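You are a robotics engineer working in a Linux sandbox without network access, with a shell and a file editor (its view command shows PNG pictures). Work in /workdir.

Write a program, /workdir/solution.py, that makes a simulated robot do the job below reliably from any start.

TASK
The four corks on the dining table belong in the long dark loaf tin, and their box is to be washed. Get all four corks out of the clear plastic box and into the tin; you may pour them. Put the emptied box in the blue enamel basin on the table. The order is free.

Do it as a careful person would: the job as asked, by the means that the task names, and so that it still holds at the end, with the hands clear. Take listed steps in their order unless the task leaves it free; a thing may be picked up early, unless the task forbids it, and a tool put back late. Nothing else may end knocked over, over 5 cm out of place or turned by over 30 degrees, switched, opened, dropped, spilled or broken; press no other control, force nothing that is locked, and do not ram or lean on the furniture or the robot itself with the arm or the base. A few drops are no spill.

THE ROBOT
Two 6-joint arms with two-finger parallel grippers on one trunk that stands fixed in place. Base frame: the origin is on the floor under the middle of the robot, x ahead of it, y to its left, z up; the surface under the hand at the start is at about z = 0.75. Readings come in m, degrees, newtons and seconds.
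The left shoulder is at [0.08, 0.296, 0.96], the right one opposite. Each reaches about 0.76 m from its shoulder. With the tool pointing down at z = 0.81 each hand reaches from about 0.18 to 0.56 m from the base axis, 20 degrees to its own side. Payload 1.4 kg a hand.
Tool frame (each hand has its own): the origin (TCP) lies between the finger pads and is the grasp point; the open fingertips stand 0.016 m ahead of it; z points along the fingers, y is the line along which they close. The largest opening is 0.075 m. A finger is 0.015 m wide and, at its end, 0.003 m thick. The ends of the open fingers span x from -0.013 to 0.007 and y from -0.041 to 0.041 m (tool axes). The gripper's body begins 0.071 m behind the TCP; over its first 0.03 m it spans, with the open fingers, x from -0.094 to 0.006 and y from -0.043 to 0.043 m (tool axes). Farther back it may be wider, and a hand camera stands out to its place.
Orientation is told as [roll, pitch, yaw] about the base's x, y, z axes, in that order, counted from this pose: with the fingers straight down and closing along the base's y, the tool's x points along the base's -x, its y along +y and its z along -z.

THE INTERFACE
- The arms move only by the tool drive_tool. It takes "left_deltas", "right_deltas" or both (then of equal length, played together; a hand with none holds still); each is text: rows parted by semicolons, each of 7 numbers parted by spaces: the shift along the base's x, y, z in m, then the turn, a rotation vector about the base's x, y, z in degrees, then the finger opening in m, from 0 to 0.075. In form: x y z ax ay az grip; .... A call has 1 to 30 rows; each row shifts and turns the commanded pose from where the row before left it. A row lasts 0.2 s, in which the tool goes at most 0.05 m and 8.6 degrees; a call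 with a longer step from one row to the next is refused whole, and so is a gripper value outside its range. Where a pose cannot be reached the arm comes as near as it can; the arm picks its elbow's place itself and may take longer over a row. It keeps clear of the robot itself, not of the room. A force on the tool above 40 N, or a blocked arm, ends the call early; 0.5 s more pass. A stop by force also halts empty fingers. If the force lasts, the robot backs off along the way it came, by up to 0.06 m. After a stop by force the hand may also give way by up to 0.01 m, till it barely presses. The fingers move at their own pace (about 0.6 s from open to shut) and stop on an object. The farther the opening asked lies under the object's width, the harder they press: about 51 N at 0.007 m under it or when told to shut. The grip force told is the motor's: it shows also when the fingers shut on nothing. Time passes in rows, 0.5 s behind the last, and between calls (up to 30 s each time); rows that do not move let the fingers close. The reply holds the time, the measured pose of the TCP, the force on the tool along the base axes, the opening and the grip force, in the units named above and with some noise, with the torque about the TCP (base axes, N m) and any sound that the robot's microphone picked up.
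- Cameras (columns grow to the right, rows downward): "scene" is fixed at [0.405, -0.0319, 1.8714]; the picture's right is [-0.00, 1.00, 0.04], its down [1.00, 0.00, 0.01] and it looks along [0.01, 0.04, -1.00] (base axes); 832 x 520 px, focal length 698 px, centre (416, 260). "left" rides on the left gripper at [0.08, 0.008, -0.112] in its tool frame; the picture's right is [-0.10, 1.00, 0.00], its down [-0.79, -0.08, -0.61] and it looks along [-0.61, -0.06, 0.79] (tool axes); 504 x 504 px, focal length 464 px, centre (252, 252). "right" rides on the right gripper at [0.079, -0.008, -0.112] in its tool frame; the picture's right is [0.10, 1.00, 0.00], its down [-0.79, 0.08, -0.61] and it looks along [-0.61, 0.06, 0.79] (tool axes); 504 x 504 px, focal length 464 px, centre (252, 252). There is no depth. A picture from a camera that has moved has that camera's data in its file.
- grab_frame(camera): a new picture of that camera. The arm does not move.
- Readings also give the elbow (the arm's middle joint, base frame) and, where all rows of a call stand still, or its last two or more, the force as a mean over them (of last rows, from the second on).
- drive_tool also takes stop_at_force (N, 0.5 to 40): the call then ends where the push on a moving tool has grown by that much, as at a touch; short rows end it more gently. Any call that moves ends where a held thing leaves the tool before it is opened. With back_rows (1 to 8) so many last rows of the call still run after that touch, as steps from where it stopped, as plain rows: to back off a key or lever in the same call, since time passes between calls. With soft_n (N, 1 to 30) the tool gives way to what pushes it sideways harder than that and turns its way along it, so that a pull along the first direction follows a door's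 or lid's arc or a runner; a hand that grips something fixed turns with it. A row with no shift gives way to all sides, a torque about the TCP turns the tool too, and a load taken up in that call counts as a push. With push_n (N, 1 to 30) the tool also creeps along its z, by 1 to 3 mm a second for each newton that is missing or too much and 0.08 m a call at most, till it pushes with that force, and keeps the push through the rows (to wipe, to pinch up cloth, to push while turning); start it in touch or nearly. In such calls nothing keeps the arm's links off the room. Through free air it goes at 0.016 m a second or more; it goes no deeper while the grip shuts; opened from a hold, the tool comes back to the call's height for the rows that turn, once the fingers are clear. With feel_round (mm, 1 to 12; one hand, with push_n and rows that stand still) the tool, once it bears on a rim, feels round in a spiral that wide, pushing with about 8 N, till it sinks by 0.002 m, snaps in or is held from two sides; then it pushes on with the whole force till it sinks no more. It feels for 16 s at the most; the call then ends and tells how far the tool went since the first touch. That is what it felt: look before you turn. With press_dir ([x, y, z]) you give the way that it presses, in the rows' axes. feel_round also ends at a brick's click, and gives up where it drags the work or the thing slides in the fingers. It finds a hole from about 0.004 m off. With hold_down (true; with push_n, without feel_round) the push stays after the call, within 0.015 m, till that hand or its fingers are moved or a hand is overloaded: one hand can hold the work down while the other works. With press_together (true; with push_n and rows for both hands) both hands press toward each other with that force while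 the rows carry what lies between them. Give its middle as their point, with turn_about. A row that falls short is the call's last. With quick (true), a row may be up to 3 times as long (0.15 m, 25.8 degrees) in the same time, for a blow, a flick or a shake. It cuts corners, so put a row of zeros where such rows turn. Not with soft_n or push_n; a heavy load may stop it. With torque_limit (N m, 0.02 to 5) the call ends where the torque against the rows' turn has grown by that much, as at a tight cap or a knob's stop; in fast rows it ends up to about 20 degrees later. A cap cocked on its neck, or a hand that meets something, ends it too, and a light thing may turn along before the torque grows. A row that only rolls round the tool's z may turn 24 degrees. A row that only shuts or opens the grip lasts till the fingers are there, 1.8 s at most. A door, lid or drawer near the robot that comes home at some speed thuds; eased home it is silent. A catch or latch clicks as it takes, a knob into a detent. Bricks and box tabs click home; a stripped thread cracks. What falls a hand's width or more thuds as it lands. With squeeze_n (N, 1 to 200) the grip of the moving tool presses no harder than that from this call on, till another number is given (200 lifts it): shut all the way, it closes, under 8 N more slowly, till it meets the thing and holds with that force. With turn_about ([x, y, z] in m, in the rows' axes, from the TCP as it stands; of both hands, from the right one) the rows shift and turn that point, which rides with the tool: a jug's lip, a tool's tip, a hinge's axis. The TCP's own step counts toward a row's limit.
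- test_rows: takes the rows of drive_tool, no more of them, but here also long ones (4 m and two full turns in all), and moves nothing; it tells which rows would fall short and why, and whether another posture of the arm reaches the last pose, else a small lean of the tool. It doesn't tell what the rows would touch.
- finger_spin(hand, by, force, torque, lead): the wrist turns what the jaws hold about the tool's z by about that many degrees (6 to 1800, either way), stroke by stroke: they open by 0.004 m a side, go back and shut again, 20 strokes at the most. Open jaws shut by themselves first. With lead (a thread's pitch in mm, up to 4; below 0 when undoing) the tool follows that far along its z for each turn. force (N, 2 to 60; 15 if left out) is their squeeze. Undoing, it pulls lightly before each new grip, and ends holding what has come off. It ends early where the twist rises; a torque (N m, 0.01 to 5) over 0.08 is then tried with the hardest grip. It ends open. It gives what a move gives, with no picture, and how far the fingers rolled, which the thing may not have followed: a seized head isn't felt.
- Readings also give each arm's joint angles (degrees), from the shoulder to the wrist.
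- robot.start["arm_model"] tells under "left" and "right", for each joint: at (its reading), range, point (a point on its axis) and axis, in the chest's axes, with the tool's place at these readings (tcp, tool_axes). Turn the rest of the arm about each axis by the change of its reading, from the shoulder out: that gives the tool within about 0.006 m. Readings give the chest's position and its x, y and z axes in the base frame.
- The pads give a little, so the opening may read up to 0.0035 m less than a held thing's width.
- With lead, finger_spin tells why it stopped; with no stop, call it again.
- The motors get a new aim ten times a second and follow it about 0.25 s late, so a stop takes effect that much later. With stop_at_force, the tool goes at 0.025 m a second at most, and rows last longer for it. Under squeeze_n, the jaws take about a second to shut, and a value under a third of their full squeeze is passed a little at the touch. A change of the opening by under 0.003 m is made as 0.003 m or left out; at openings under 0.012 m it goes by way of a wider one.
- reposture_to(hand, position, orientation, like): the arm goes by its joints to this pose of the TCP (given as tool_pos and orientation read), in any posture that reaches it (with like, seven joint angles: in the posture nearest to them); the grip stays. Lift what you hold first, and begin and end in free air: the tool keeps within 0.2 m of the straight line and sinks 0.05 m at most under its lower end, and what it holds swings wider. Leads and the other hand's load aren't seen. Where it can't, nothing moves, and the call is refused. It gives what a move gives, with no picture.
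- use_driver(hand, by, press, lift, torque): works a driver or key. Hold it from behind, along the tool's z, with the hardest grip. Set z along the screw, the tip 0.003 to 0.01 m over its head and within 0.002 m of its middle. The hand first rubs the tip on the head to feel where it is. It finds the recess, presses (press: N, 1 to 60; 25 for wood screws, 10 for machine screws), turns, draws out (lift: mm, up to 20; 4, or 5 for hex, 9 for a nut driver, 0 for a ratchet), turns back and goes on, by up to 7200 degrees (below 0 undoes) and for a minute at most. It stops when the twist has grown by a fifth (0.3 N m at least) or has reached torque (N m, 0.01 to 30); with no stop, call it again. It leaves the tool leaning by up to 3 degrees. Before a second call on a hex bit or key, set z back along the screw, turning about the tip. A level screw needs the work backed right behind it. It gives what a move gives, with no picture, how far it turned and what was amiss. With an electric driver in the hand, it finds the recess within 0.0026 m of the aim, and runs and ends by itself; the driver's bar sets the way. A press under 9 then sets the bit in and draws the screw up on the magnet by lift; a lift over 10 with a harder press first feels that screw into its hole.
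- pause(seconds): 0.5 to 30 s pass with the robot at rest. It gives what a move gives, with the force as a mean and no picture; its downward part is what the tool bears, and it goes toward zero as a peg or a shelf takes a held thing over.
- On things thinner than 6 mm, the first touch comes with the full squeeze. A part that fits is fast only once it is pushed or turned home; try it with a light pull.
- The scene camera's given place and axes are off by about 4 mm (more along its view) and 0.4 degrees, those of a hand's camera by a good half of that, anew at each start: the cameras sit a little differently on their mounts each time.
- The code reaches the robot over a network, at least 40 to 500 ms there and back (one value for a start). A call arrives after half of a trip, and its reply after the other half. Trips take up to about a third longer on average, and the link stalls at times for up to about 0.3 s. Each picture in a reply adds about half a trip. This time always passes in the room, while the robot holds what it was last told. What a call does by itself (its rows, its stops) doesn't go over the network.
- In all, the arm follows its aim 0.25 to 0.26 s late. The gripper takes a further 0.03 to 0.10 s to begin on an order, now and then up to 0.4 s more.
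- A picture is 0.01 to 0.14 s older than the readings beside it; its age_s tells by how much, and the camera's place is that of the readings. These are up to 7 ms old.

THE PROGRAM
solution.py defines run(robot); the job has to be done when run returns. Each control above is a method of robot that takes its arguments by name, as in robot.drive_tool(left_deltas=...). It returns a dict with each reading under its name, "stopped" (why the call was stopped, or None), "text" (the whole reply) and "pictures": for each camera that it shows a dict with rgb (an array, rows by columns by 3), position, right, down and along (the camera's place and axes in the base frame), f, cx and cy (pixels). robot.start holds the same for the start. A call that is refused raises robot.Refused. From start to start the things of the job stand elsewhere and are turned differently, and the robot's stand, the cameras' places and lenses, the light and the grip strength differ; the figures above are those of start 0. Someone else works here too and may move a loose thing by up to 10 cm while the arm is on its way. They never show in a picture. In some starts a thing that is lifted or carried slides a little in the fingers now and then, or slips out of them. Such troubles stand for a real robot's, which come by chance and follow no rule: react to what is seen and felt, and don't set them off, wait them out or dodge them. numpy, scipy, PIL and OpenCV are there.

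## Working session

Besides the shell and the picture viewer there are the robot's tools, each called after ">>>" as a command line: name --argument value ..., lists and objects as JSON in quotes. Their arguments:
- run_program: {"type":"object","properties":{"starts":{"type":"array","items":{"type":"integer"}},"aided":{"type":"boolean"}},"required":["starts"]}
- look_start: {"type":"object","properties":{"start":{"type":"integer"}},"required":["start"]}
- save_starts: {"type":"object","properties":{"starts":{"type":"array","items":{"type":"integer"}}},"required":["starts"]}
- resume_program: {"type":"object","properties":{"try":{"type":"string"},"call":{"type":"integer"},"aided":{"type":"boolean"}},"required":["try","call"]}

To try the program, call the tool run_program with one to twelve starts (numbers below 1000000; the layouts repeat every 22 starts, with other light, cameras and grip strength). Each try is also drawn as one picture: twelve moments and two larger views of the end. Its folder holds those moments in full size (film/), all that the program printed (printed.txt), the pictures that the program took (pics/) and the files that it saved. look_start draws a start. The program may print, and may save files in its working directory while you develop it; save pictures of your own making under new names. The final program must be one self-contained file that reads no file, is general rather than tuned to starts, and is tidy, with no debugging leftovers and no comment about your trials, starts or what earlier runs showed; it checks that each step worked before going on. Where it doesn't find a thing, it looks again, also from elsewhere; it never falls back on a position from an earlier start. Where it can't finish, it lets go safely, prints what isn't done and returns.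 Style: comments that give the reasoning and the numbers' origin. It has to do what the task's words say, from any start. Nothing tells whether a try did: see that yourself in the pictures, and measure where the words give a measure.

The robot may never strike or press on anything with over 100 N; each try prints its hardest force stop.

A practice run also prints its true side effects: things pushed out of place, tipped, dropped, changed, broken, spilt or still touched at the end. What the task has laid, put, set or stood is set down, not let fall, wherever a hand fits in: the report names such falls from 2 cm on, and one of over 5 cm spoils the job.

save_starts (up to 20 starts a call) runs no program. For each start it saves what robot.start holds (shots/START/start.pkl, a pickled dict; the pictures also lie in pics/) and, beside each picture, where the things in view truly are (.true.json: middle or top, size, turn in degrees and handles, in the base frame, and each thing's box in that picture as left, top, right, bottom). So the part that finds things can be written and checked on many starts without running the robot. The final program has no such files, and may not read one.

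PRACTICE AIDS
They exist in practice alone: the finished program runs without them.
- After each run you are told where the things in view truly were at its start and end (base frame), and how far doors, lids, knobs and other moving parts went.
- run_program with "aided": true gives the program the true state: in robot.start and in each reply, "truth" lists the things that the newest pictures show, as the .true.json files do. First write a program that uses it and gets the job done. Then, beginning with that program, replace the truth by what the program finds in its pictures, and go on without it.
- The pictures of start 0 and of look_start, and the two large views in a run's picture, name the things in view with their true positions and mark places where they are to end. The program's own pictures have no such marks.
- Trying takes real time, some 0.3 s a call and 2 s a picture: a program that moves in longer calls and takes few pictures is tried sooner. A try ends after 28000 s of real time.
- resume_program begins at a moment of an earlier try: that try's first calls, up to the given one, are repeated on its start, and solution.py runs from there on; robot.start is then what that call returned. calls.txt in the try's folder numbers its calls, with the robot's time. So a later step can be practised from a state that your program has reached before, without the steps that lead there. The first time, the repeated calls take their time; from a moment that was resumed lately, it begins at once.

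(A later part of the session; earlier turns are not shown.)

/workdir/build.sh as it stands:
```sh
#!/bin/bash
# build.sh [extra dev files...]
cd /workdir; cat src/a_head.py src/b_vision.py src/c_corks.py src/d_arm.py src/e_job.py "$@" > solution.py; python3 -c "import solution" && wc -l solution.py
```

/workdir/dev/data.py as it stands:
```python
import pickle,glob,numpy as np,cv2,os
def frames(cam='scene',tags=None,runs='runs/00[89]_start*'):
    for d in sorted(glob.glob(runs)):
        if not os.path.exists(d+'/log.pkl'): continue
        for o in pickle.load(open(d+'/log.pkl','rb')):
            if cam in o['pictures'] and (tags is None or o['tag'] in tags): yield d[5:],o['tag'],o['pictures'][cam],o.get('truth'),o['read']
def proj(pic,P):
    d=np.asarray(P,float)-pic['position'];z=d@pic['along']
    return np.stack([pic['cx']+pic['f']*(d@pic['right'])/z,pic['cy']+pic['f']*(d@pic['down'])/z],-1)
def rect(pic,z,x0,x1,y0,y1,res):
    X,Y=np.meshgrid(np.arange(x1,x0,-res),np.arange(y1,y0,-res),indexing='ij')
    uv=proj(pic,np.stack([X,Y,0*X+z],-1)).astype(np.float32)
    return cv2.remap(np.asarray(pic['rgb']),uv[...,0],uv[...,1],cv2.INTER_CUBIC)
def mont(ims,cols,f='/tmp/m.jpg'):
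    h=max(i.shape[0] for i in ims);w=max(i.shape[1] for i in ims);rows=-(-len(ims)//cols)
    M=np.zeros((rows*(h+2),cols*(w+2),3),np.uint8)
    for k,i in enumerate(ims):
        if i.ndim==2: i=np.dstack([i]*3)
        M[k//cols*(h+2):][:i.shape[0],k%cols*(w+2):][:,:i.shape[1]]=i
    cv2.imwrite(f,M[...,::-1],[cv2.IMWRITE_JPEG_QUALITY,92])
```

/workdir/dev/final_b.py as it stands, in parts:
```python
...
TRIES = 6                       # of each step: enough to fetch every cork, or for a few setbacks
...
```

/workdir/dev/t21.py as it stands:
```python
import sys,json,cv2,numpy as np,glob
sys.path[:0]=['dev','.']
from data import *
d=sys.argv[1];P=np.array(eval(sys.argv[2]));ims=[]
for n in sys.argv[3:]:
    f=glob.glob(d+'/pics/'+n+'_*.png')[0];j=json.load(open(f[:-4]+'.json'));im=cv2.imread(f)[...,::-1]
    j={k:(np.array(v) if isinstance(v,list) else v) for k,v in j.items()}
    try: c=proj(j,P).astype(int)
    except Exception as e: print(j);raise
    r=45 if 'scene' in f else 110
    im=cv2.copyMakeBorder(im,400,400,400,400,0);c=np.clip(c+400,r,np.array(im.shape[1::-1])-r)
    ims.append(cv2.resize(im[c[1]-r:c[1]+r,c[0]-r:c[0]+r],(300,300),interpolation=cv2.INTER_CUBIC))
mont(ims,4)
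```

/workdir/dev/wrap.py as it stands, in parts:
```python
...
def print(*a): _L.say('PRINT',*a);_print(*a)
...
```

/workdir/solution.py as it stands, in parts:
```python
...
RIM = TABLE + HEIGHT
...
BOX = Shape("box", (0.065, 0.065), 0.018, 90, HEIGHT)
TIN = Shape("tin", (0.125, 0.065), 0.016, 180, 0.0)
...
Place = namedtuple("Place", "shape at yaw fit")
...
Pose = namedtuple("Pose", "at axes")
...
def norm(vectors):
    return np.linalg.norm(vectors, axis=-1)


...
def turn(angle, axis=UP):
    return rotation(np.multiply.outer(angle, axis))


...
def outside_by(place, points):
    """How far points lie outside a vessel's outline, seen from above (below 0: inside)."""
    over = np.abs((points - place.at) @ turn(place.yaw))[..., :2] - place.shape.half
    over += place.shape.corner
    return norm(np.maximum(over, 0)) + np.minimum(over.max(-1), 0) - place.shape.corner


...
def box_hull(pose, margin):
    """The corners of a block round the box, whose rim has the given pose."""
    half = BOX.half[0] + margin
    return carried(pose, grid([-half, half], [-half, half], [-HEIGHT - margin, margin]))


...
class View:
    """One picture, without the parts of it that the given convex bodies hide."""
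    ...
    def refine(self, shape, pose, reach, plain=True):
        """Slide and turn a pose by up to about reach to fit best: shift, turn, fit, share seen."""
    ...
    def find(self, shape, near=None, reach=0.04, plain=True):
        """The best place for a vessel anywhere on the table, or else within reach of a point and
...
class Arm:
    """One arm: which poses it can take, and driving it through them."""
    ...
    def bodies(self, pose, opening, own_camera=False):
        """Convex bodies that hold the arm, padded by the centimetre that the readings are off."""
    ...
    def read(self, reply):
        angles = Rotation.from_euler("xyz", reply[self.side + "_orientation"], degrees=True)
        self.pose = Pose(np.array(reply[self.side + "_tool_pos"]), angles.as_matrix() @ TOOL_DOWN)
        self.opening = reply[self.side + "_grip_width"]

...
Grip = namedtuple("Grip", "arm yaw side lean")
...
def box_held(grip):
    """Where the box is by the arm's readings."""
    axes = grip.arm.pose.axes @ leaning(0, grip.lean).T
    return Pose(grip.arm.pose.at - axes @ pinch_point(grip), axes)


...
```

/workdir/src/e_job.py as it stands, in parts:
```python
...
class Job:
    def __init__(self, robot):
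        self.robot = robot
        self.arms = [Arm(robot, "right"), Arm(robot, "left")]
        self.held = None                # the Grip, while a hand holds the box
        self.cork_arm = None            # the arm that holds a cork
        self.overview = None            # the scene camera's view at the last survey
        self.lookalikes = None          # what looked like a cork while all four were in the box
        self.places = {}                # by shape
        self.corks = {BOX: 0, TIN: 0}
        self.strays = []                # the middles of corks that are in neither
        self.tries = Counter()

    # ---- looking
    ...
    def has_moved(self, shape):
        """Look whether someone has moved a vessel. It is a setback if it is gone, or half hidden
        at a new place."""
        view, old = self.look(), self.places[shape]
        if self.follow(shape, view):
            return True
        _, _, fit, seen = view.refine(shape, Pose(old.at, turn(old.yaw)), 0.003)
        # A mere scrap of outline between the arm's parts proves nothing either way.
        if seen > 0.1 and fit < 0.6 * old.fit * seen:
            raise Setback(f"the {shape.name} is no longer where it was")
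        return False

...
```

View /workdir/runs/025_start77002/film.png

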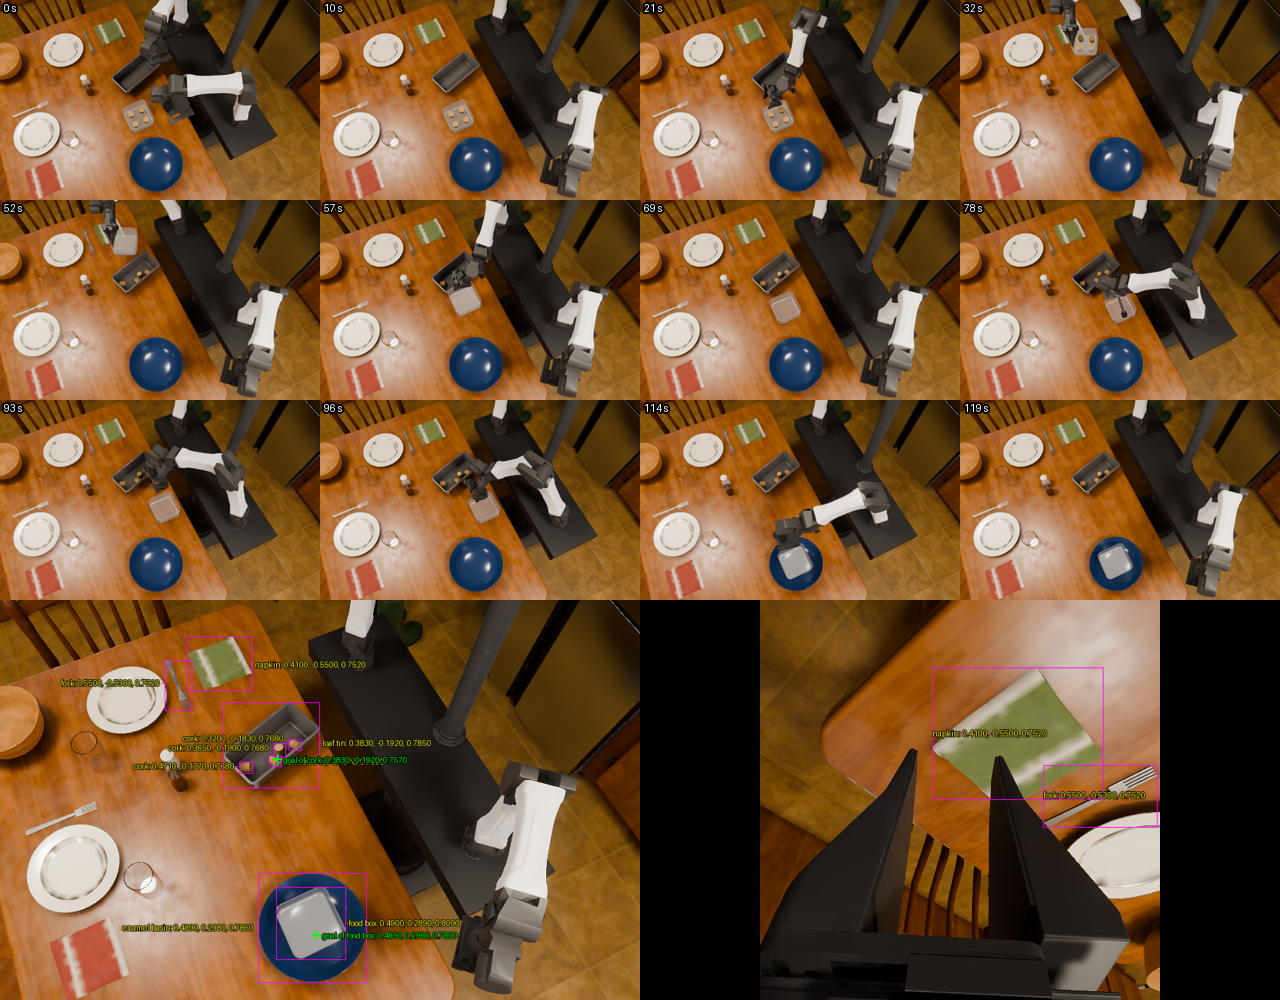

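>>> run_program --starts '[77011,77012,77013,77014,77015,77016,77017,77018,77019,77020,77021]'

```text
start 77011: the program ran to its end; ended at 106 s after 48 calls; force stops 0; side effects: none; picture: runs/026_start77011/film.png
truly, at the start (base frame, m): cork middle [0.45, 0.01, 0.768], turned 90.0 degrees; loaf tin middle [0.442, -0.18, 0.785], turned 100.0 degrees; cork middle [0.45, 0.07, 0.768], turned 90.0 degrees; cork middle [0.39, 0.01, 0.768], turned 90.0 degrees; cork middle [0.39, 0.07, 0.768], turned 90.0 degrees; food box middle [0.42, 0.04, 0.785], turned 90.0 degrees; enamel basin middle [0.44, 0.3, 0.786], turned 90.0 degrees; pepper shaker middle [0.6, -0.21, 0.792], turned 90.0 degrees; salt shaker middle [0.6, -0.27, 0.792], turned 90.0 degrees
truly, at the end (base frame, m): cork middle [0.448, -0.231, 0.768], turned 14.0 degrees; loaf tin middle [0.442, -0.18, 0.785], turned 100.0 degrees; cork middle [0.435, -0.192, 0.768], turned 127.0 degrees; cork middle [0.439, -0.27, 0.768], turned -22.0 degrees; cork middle [0.481, -0.231, 0.768], turned 97.0 degrees; food box middle [0.451, 0.294, 0.809], turned 92.0 degrees; enamel basin middle [0.441, 0.297, 0.786], turned 92.0 degrees; napkin middle [0.36, -0.55, 0.752], its own corners [[0.436, -0.627, 0.751], [0.437, -0.62, 0.752], [0.431, -0.622, 0.753], [0.43, -0.623, 0.754]], 26% lying open; fork middle [0.5, -0.53, 0.752], turned 90.0 degrees
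Done: the corks are in the tin and the box is in the basin.

start 77012: the program ran to its end; ended at 108 s after 46 calls; force stops 0; side effects: none; picture: runs/026_start77012/film.png
truly, at the start (base frame, m): cork middle [0.45, 0.06, 0.768], turned 90.0 degrees; loaf tin middle [0.316, -0.163, 0.785], turned 128.0 degrees; cork middle [0.45, 0.12, 0.768], turned 90.0 degrees; cork middle [0.39, 0.06, 0.768], turned 90.0 degrees; cork middle [0.39, 0.12, 0.768], turned 90.0 degrees; food box middle [0.42, 0.09, 0.785], turned 90.0 degrees; enamel basin middle [0.44, 0.35, 0.786], turned 90.0 degrees; pepper shaker middle [0.6, -0.16, 0.792], turned 90.0 degrees; salt shaker middle [0.6, -0.22, 0.792], turned 90.0 degrees
truly, at the end (base frame, m): cork middle [0.321, -0.124, 0.775], turned -161.0 degrees; loaf tin middle [0.316, -0.163, 0.785], turned 128.0 degrees; cork middle [0.26, -0.14, 0.768], turned 179.0 degrees; cork middle [0.283, -0.117, 0.768], turned 157.0 degrees; cork middle [0.289, -0.08, 0.768], turned 73.0 degrees; food box middle [0.438, 0.353, 0.809], turned 70.0 degrees; enamel basin middle [0.44, 0.35, 0.786], turned 90.0 degrees; napkin middle [0.36, -0.5, 0.752], its own corners [[0.436, -0.577, 0.751], [0.437, -0.57, 0.752], [0.432, -0.572, 0.753], [0.43, -0.573, 0.754]], 26% lying open; fork middle [0.5, -0.48, 0.752], turned 90.0 degrees
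Done: the corks are in the tin and the box is in the basin.

start 77013: the program ran to its end; ended at 111 s after 48 calls; force stops 0; side effects: none; picture: runs/026_start77013/film.png
truly, at the start (base frame, m): cork middle [0.5, 0.06, 0.768], turned 90.0 degrees; loaf tin middle [0.393, -0.139, 0.785], turned -96.0 degrees; cork middle [0.5, 0.12, 0.768], turned 90.0 degrees; cork middle [0.44, 0.06, 0.768], turned 90.0 degrees; cork middle [0.44, 0.12, 0.768], turned 90.0 degrees; food box middle [0.47, 0.09, 0.785], turned 90.0 degrees; enamel basin middle [0.49, 0.35, 0.786], turned 90.0 degrees
truly, at the end (base frame, m): cork middle [0.394, -0.158, 0.768], turned -64.0 degrees; loaf tin middle [0.393, -0.139, 0.785], turned -96.0 degrees; cork middle [0.42, -0.139, 0.775], turned 53.0 degrees; cork middle [0.359, -0.212, 0.768], turned 24.0 degrees; cork middle [0.389, -0.23, 0.768], turned 175.0 degrees; food box middle [0.49, 0.351, 0.809], turned 111.0 degrees; enamel basin middle [0.49, 0.35, 0.786], turned 90.0 degrees; napkin middle [0.41, -0.5, 0.752], its own corners [[0.486, -0.577, 0.751], [0.487, -0.57, 0.752], [0.482, -0.572, 0.753], [0.48, -0.573, 0.754]], 26% lying open; fork middle [0.55, -0.48, 0.752], turned 90.0 degrees
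Done: the corks are in the tin and the box is in the basin.

start 77014: the program ran to its end; ended at 106 s after 46 calls; force stops 0; side effects: none; picture: runs/026_start77014/film.png
truly, at the start (base frame, m): cork middle [0.55, 0.01, 0.768], turned 90.0 degrees; loaf tin middle [0.426, -0.284, 0.785], turned -13.0 degrees; cork middle [0.55, 0.07, 0.768], turned 90.0 degrees; cork middle [0.49, 0.01, 0.768], turned 90.0 degrees; cork middle [0.49, 0.07, 0.768], turned 90.0 degrees; food box middle [0.52, 0.04, 0.785], turned 90.0 degrees; enamel basin middle [0.54, 0.3, 0.786], turned 90.0 degrees
truly, at the end (base frame, m): cork middle [0.447, -0.255, 0.768], turned -121.0 degrees; loaf tin middle [0.426, -0.284, 0.785], turned -13.0 degrees; cork middle [0.421, -0.307, 0.768], turned -160.0 degrees; cork middle [0.467, -0.319, 0.768], turned 170.0 degrees; cork middle [0.495, -0.329, 0.768], turned 65.0 degrees; food box middle [0.539, 0.294, 0.809], turned 87.0 degrees; enamel basin middle [0.54, 0.3, 0.786], turned 90.0 degrees; napkin middle [0.46, -0.55, 0.752], its own corners [[0.536, -0.627, 0.751], [0.537, -0.62, 0.752], [0.532, -0.622, 0.753], [0.53, -0.623, 0.754]], 26% lying open
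Done: the corks are in the tin and the box is in the basin.

start 77015: the program ran to its end; ended at 104 s after 46 calls; force stops 0; side effects: none; picture: runs/026_start77015/film.png
truly, at the start (base frame, m): cork middle [0.45, 0.06, 0.768], turned 90.0 degrees; loaf tin middle [0.382, -0.221, 0.785], turned 62.0 degrees; cork middle [0.45, 0.12, 0.768], turned 90.0 degrees; cork middle [0.39, 0.06, 0.768], turned 90.0 degrees; cork middle [0.39, 0.12, 0.768], turned 90.0 degrees; food box middle [0.42, 0.09, 0.785], turned 90.0 degrees; enamel basin middle [0.44, 0.35, 0.786], turned 90.0 degrees; pepper shaker middle [0.6, -0.16, 0.792], turned 90.0 degrees; salt shaker middle [0.6, -0.22, 0.792], turned 90.0 degrees
truly, at the end (base frame, m): cork middle [0.432, -0.151, 0.768], turned 115.0 degrees; loaf tin middle [0.382, -0.221, 0.785], turned 62.0 degrees; cork middle [0.367, -0.187, 0.768], turned -159.0 degrees; cork middle [0.404, -0.13, 0.768], turned 62.0 degrees; cork middle [0.415, -0.21, 0.768], turned -63.0 degrees; food box middle [0.449, 0.347, 0.809], turned 90.0 degrees; enamel basin middle [0.44, 0.35, 0.786], turned 90.0 degrees; napkin middle [0.36, -0.5, 0.752], its own corners [[0.436, -0.577, 0.751], [0.437, -0.57, 0.752], [0.431, -0.572, 0.753], [0.43, -0.573, 0.754]], 26% lying open; fork middle [0.5, -0.48, 0.752], turned 90.0 degrees
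Done: the corks are in the tin and the box is in the basin.

start 77016: the program ran to its end; ended at 144 s after 69 calls; force stops 0; side effects: none; picture: runs/026_start77016/film.png
truly, at the start (base frame, m): cork middle [0.5, -0.04, 0.768], turned 90.0 degrees; loaf tin middle [0.431, -0.301, 0.785], turned 105.0 degrees; cork middle [0.5, 0.02, 0.768], turned 90.0 degrees; cork middle [0.44, -0.04, 0.768], turned 90.0 degrees; cork middle [0.44, 0.02, 0.768], turned 90.0 degrees; food box middle [0.47, -0.01, 0.785], turned 90.0 degrees; enamel basin middle [0.49, 0.25, 0.786], turned 90.0 degrees; pepper shaker middle [0.65, -0.26, 0.792], turned 90.0 degrees; salt shaker middle [0.65, -0.32, 0.792], turned 90.0 degrees
truly, at the end (base frame, m): cork middle [0.466, -0.348, 0.768], turned -137.0 degrees; loaf tin middle [0.431, -0.301, 0.785], turned 105.0 degrees; cork middle [0.432, -0.301, 0.768], turned 54.0 degrees; cork middle [0.457, -0.374, 0.768], turned -99.0 degrees; cork middle [0.433, -0.397, 0.768], turned 111.0 degrees; food box middle [0.491, 0.253, 0.809], turned 96.0 degrees; enamel basin middle [0.49, 0.25, 0.786], turned 90.0 degrees; napkin middle [0.41, -0.6, 0.752], its own corners [[0.486, -0.677, 0.751], [0.487, -0.67, 0.752], [0.482, -0.672, 0.753], [0.48, -0.673, 0.754]], 26% lying open; fork middle [0.55, -0.58, 0.752], turned 90.0 degrees
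Setback: the tin is no longer where it was.
Done: the corks are in the tin and the box is in the basin.

start 77017: the program ran to its end; ended at 118 s after 49 calls; force stops 0; side effects: none; picture: runs/026_start77017/film.png
truly, at the start (base frame, m): cork middle [0.45, 0.01, 0.768], turned 90.0 degrees; loaf tin middle [0.399, -0.194, 0.785], turned -133.0 degrees; cork middle [0.45, 0.07, 0.768], turned 90.0 degrees; cork middle [0.39, 0.01, 0.768], turned 90.0 degrees; cork middle [0.39, 0.07, 0.768], turned 90.0 degrees; food box middle [0.42, 0.04, 0.785], turned 90.0 degrees; enamel basin middle [0.44, 0.3, 0.786], turned 90.0 degrees; pepper shaker middle [0.6, -0.21, 0.792], turned 90.0 degrees
truly, at the end (base frame, m): cork middle [0.376, -0.233, 0.768], turned -19.0 degrees; loaf tin middle [0.399, -0.194, 0.785], turned -133.0 degrees; cork middle [0.447, -0.182, 0.768], turned -45.0 degrees; cork middle [0.359, -0.279, 0.768], turned 31.0 degrees; cork middle [0.403, -0.214, 0.768], turned 55.0 degrees; food box middle [0.446, 0.293, 0.809], turned 103.0 degrees; enamel basin middle [0.44, 0.3, 0.786], turned 90.0 degrees; napkin middle [0.36, -0.55, 0.752], its own corners [[0.436, -0.627, 0.751], [0.437, -0.62, 0.752], [0.432, -0.622, 0.753], [0.43, -0.623, 0.754]], 26% lying open; fork middle [0.5, -0.53, 0.752], turned 90.0 degrees
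Done: the corks are in the tin and the box is in the basin.

start 77018: the program ran to its end; ended at 108 s after 48 calls; force stops 0; side effects: none; picture: runs/026_start77018/film.png
truly, at the start (base frame, m): cork middle [0.5, 0.06, 0.768], turned 90.0 degrees; loaf tin middle [0.437, -0.102, 0.785], turned 1.0 degrees; cork middle [0.5, 0.12, 0.768], turned 90.0 degrees; cork middle [0.44, 0.06, 0.768], turned 90.0 degrees; cork middle [0.44, 0.12, 0.768], turned 90.0 degrees; food box middle [0.47, 0.09, 0.785], turned 90.0 degrees; enamel basin middle [0.49, 0.35, 0.786], turned 90.0 degrees
truly, at the end (base frame, m): cork middle [0.501, -0.071, 0.768], turned 74.0 degrees; loaf tin middle [0.437, -0.102, 0.785], turned 1.0 degrees; cork middle [0.392, -0.136, 0.768], turned 16.0 degrees; cork middle [0.42, -0.127, 0.768], turned 42.0 degrees; cork middle [0.53, -0.096, 0.768], turned 176.0 degrees; food box middle [0.501, 0.353, 0.809], turned 92.0 degrees; enamel basin middle [0.49, 0.351, 0.786], turned 89.0 degrees; napkin middle [0.41, -0.5, 0.752], its own corners [[0.486, -0.577, 0.751], [0.487, -0.57, 0.752], [0.481, -0.572, 0.753], [0.48, -0.573, 0.754]], 26% lying open; fork middle [0.55, -0.48, 0.752], turned 90.0 degrees
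Done: the corks are in the tin and the box is in the basin.

start 77019: the program ran to its end; ended at 112 s after 48 calls; force stops 0; side effects: none; picture: runs/026_start77019/film.png
truly, at the start (base frame, m): cork middle [0.5, -0.04, 0.768], turned 90.0 degrees; loaf tin middle [0.48, -0.324, 0.785], turned -86.0 degrees; cork middle [0.5, 0.02, 0.768], turned 90.0 degrees; cork middle [0.44, -0.04, 0.768], turned 90.0 degrees; cork middle [0.44, 0.02, 0.768], turned 90.0 degrees; food box middle [0.47, -0.01, 0.785], turned 90.0 degrees; enamel basin middle [0.49, 0.25, 0.786], turned 90.0 degrees; pepper shaker middle [0.65, -0.26, 0.792], turned 90.0 degrees; salt shaker middle [0.65, -0.32, 0.792], turned 90.0 degrees
truly, at the end (base frame, m): cork middle [0.455, -0.233, 0.768], turned -82.0 degrees; loaf tin middle [0.48, -0.324, 0.785], turned -86.0 degrees; cork middle [0.46, -0.299, 0.768], turned -163.0 degrees; cork middle [0.489, -0.234, 0.768], turned 76.0 degrees; cork middle [0.486, -0.27, 0.768], turned -98.0 degrees; food box middle [0.491, 0.241, 0.809], turned 92.0 degrees; enamel basin middle [0.49, 0.25, 0.786], turned 90.0 degrees; napkin middle [0.41, -0.6, 0.752], its own corners [[0.486, -0.677, 0.751], [0.487, -0.67, 0.752], [0.482, -0.672, 0.753], [0.48, -0.673, 0.754]], 26% lying open; fork middle [0.55, -0.58, 0.752], turned 90.0 degrees
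Done: the corks are in the tin and the box is in the basin.

start 77020: the program ran to its end; ended at 114 s after 48 calls; force stops 0; side effects: none; picture: runs/026_start77020/film.png
truly, at the start (base frame, m): cork middle [0.5, 0.01, 0.768], turned 90.0 degrees; loaf tin middle [0.399, -0.183, 0.785], turned 91.0 degrees; cork middle [0.5, 0.07, 0.768], turned 90.0 degrees; cork middle [0.44, 0.01, 0.768], turned 90.0 degrees; cork middle [0.44, 0.07, 0.768], turned 90.0 degrees; food box middle [0.47, 0.04, 0.785], turned 90.0 degrees; enamel basin middle [0.49, 0.3, 0.786], turned 90.0 degrees
truly, at the end (base frame, m): cork middle [0.428, -0.094, 0.768], turned -8.0 degrees; loaf tin middle [0.399, -0.183, 0.785], turned 91.0 degrees; cork middle [0.423, -0.133, 0.768], turned -20.0 degrees; cork middle [0.409, -0.18, 0.768], turned 106.0 degrees; cork middle [0.384, -0.126, 0.768], turned -19.0 degrees; food box middle [0.49, 0.295, 0.809], turned 108.0 degrees; enamel basin middle [0.49, 0.3, 0.786], turned 90.0 degrees; napkin middle [0.41, -0.55, 0.752], its own corners [[0.486, -0.627, 0.751], [0.487, -0.62, 0.752], [0.481, -0.622, 0.753], [0.48, -0.623, 0.754]], 26% lying open; fork middle [0.55, -0.53, 0.752], turned 90.0 degrees
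Done: the corks are in the tin and the box is in the basin.

start 77021: the program ran to its end; ended at 120 s after 46 calls; force stops 0; side effects: none; picture: runs/026_start77021/film.png
truly, at the start (base frame, m): cork middle [0.55, 0.01, 0.768], turned 90.0 degrees; loaf tin middle [0.452, -0.246, 0.785], turned 156.0 degrees; cork middle [0.55, 0.07, 0.768], turned 90.0 degrees; cork middle [0.49, 0.01, 0.768], turned 90.0 degrees; cork middle [0.49, 0.07, 0.768], turned 90.0 degrees; food box middle [0.52, 0.04, 0.785], turned 90.0 degrees; enamel basin middle [0.54, 0.3, 0.786], turned 90.0 degrees
truly, at the end (base frame, m): cork middle [0.404, -0.193, 0.768], turned -145.0 degrees; loaf tin middle [0.452, -0.246, 0.785], turned 156.0 degrees; cork middle [0.431, -0.211, 0.768], turned 128.0 degrees; cork middle [0.376, -0.2, 0.768], turned -117.0 degrees; cork middle [0.484, -0.289, 0.768], turned 145.0 degrees; food box middle [0.543, 0.31, 0.809], turned 89.0 degrees; enamel basin middle [0.54, 0.3, 0.786], turned 90.0 degrees; napkin middle [0.46, -0.55, 0.752], its own corners [[0.536, -0.627, 0.751], [0.537, -0.62, 0.752], [0.532, -0.622, 0.753], [0.53, -0.623, 0.754]], 26% lying open
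Done: the corks are in the tin and the box is in the basin.
```

```bash
cd /workdir && cat > dev/t27.py <<'EOF'
import sys,json,glob,cv2,numpy as np
sys.path[:0]=['dev','.']
from solution import *
# tin x y yaw | four corks x y | box x y | basin x y   (mm, from the run reports)
D='''476 -185 49 446 -220 446 -175 427 -265 540 -127 488 352 490 350
444 -312 9 391 -320 439 -331 407 -290 356 -347 538 243 540 250
383 -192 -161 471 -177 365 -190 391 -160 320 -183 490 289 489 298
432 -296 91 402 -342 441 -297 412 -383 466 -320 489 304 490 300
460 -306 -112 438 -291 482 -214 470 -290 501 -273 536 248 540 250
362 -200 38 327 -238 390 -141 303 -265 422 -136 490 299 490 299
424 -242 -122 427 -180 412 -248 416 -206 447 -255 444 300 440 300
460 -287 177 518 -323 443 -261 490 -259 374 -267 546 350 540 347
409 -361 -60 460 -383 432 -348 441 -409 476 -423 491 253 490 250
413 -200 52 381 -248 352 -234 378 -198 378 -287 437 298 441 299
363 -153 -122 350 -168 391 -151 360 -197 341 -132 490 355 490 350
442 -180 100 448 -231 435 -192 439 -270 481 -231 451 294 441 297
316 -163 128 321 -124 260 -140 283 -117 289 -80 438 353 440 350
393 -139 -96 394 -158 420 -139 359 -212 389 -230 490 351 490 350
426 -284 -13 447 -255 421 -307 467 -319 495 -329 539 294 540 300
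382 -221 62 432 -151 367 -187 404 -130 415 -210 449 347 440 350
431 -301 105 466 -348 432 -301 457 -374 433 -397 491 253 490 250
399 -194 -133 376 -233 447 -182 359 -279 403 -214 446 293 440 300
437 -102 1 501 -71 392 -136 420 -127 530 -96 501 353 490 351
480 -324 -86 455 -233 460 -299 489 -234 486 -270 491 241 490 250
399 -183 91 428 -94 423 -133 409 -180 384 -126 490 295 490 300
452 -246 156 404 -193 431 -211 376 -200 484 -289 543 310 540 300'''
A=np.array([r.split() for r in D.split('\n')],float)
out=[outside_by(Place(TIN,np.r_[a[:2]/1000,RIM],a[2],1),np.c_[a[3:11].reshape(4,2)/1000,np.zeros(4)]).max() for a in A]
print(len(A),'least cork depth inside the tin outline, mm',-1000*max(out),'largest box offset, mm',norm(A[:,11:13]-A[:,13:15]).max())
for d in('runs/025_start77002','runs/026_start77016'):
    print(d)
    for f in sorted(glob.glob(d+'/pics/*scene.png'))[1:]:
        j=json.load(open(f[:-4]+'.json'));j['rgb']=cv2.imread(f)[...,::-1];v=View(j,[])
        b,t=v.find(BOX,np.array([.46,.02,RIM]),.12),v.find(TIN)
        print(' ',f[-13:-10],'box',(b.at[:2]*1000).round(),round(b.fit,2),'tin',(t.at[:2]*1000).round(),round(t.fit,2))
EOF
python3 dev/t27.py; md5sum solution.py runs/02[56]_start*/solution.py | cut -c1-32 | sort | uniq -c
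```

```text
22 least cork depth inside the tin outline, mm 31.42403611917747 largest box offset, mm 11.180339887498949
runs/025_start77002
  004 box [472.  18.] 1.0 tin [ 386. -213.] 1.0
  008 box [472.  18.] 1.0 tin [ 384. -212.] 0.55
  011 box [472.  19.] 0.95 tin [ 389. -212.] 0.49
  018 box [592.  28.] 0.26 tin [ 385. -214.] 1.0
  020 box [593.  24.] 0.28 tin [ 386. -213.] 1.0
  027 box [591.  29.] 0.27 tin [ 387. -213.] 0.99
  029 box [411. -30.] 0.78 tin [ 384. -212.] 0.53
  037 box [421. -10.] 1.0 tin [ 387. -213.] 0.99
  041 box [349.  19.] 0.89 tin [ 387. -213.] 0.87
  045 box [329.  30.] 1.0 tin [ 387. -213.] 0.99
  049 box [330.  31.] 1.0 tin [ 386. -214.] 0.81
  051 box [331.  32.] 0.87 tin [ 387. -213.] 0.86
  058 box [338. 103.] 0.23 tin [ 387. -213.] 0.98
  065 box [593.  24.] 0.27 tin [ 387. -213.] 0.99
runs/026_start77016
  004 box [472.  -4.] 1.0 tin [ 433. -297.] 1.0
  008 box [471.  -4.] 0.89 tin [ 433. -297.] 1.0
  010 box [472.  -4.] 0.92 tin [ 433. -297.] 1.0
  017 box [417.  58.] 0.35 tin [ 433. -295.] 0.81
  019 box [344. 137.] 0.39 tin [ 433. -294.] 0.49
  021 box [406.  63.] 0.42 tin [ 434. -296.] 0.81
  023 box [466. -15.] 0.95 tin [ 433. -297.] 1.0
  031 box [476.  -7.] 1.0 tin [ 433. -297.] 1.0
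  035 box [476.  -8.] 0.87 tin [ 433. -297.] 1.0
  037 box [476.  -6.] 0.9 tin [ 433. -297.] 1.0
  044 box [405.  62.] 0.41 tin [ 434. -296.] 0.82
  046 box [401.  57.] 0.43 tin [ 433. -294.] 0.48
  053 box [405.  64.] 0.4 tin [ 433. -297.] 0.67
  055 box [470. -18.] 0.93 tin [ 433. -297.] 1.0
  063 box [480. -10.] 1.0 tin [ 433. -297.] 1.0
  067 box [481. -13.] 0.87 tin [ 433. -297.] 1.0
  069 box [482. -12.] 0.78 tin [ 433. -297.] 1.0
  076 box [531. -68.] 0.24 tin [ 433. -297.] 1.0
  083 box [401.  57.] 0.42 tin [ 433. -297.] 1.0
     23 cbfc81ceabd09aae15ce22aec0de203b
```

View /workdir/runs/026_start77016/film.png

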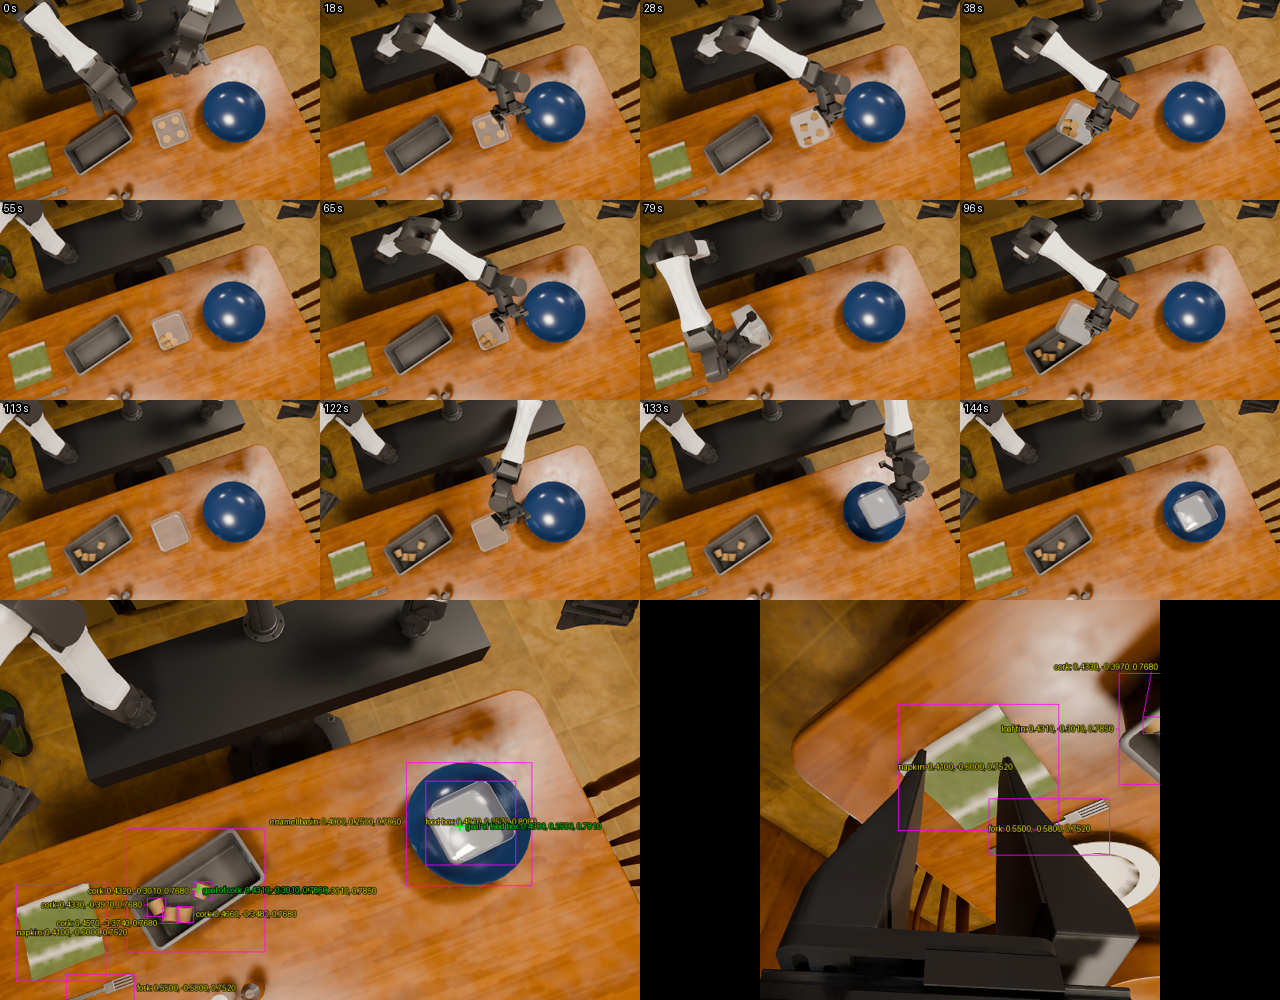

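```bash
cd /workdir && cat > dev/t28.py <<'EOF'
import pickle,sys,glob,os
sys.path[:0]=['dev','.']
from solution import *
class Rb: start=pickle.load(open('shots/3/start.pkl','rb'))
R=[]
for d in sorted(glob.glob('runs/01[47]_start*')+glob.glob('runs/02[0234]_start*')):
    pl=None
    for o in pickle.load(open(d+'/log.pkl','rb')):
        if o['tag']=='plan': pl=o
        if pl is None or not o['tag'].endswith('tip/has_moved'): continue
        arms={s:Arm(Rb,s) for s in('left','right')}
        for a in arms.values(): a.read(o['read'])
        g=Grip(arms[pl['grip'][0]],*pl['grip'][1:])
        v=View(o['pictures']['scene'],[b for a in arms.values() for b in a.bodies(a.pose,a.opening)]+[box_hull(box_held(g),0.015)])
        at,yaw,f0=pl['tin'];_,_,fit,seen=v.refine(TIN,Pose(at,turn(yaw)),0.003)
        R.append((seen,fit/(f0*max(seen,1e-3))));break
R=np.array(sorted(R));print(len(R));print(np.round(R[:,0],2).tolist());print(np.round(R[:,1],1).tolist())
EOF
python3 dev/t28.py; python3 dev/t21.py runs/026_start77016 "[0.43,-0.3,0.82]" 019 046; python3 - <<'EOF'
import sys;sys.path[:0]=['/workdir/dev']
from data import *
mont([cv2.imread(f'/workdir/runs/026_start77016/pics/{n}_scene.png')[...,::-1][230:520,100:450] for n in('019','046')],2)
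EOF
```

```text
50
[0.01, 0.03, 0.08, 0.08, 0.1, 0.12, 0.13, 0.16, 0.18, 0.21, 0.21, 0.23, 0.24, 0.25, 0.26, 0.27, 0.27, 0.27, 0.28, 0.29, 0.29, 0.29, 0.3, 0.3, 0.3, 0.31, 0.32, 0.32, 0.32, 0.33, 0.33, 0.37, 0.41, 0.43, 0.47, 0.48, 0.54, 0.54, 0.55, 0.55, 0.57, 0.57, 0.59, 0.59, 0.59, 0.6, 0.63, 0.71, 0.73, 0.77]
[0.1, 1.8, 0.3, 2.6, 2.5, 2.4, 2.4, 2.1, 2.5, 2.0, 2.4, 2.0, 2.3, 2.3, 1.9, 2.0, 2.2, 2.2, 2.1, 1.9, 2.1, 2.1, 2.1, 2.1, 2.1, 2.1, 2.1, 1.9, 2.0, 1.6, 2.0, 1.9, 1.8, 1.7, 1.7, 1.6, 1.5, 1.5, 1.5, 1.5, 1.5, 1.5, 1.4, 1.4, 1.4, 1.4, 1.4, 1.3, 1.3, 1.2]
```

View /tmp/m.jpg

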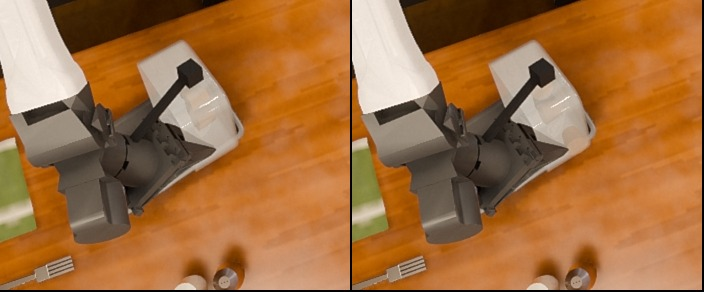

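```bash
cd /workdir && python3 - <<'EOF'
def sub(path, old, new):
    s = open(path).read()
    assert s.count(old) == 1, (path, old, s.count(old))
    open(path, "w").write(s.replace(old, new))
sub("src/e_job.py", '''        # A mere scrap of outline between the arm's parts proves nothing either way.
        if seen > 0.1 and fit < 0.6 * old.fit * seen:
''', '''        # A mere scrap of outline between the arm's parts proves nothing either way. And a view
        # that misleads would do so every time, which must not use up all the tries.
        if seen > 0.2 and fit < 0.6 * old.fit * seen and self.alarms[shape] < TRIES // 2:
            self.alarms[shape] += 1
''')
sub("src/e_job.py", '''        self.tries = Counter()
''', '''        self.tries = Counter()          # by step
        self.alarms = Counter()         # by shape: how often it seemed gone from its place
''')
EOF
./build.sh; cp solution.py dev/final_c.py; md5sum solution.py; awk 'length>100' solution.py | wc -l; diff dev/final_b.py solution.py
```

```text
1014 solution.py
8fe98035132ef0699dcca676fb6b7c47  solution.py
0
619c619,620
<         self.tries = Counter()
---
>         self.tries = Counter()          # by step
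>         self.alarms = Counter()         # by shape: how often it seemed gone from its place
724,725c725,728
<         # A mere scrap of outline between the arm's parts proves nothing either way.
<         if seen > 0.1 and fit < 0.6 * old.fit * seen:
---
>         # A mere scrap of outline between the arm's parts proves nothing either way. And a view
>         # that misleads would do so every time, which must not use up all the tries.
>         if seen > 0.2 and fit < 0.6 * old.fit * seen and self.alarms[shape] < TRIES // 2:
>             self.alarms[shape] += 1
```

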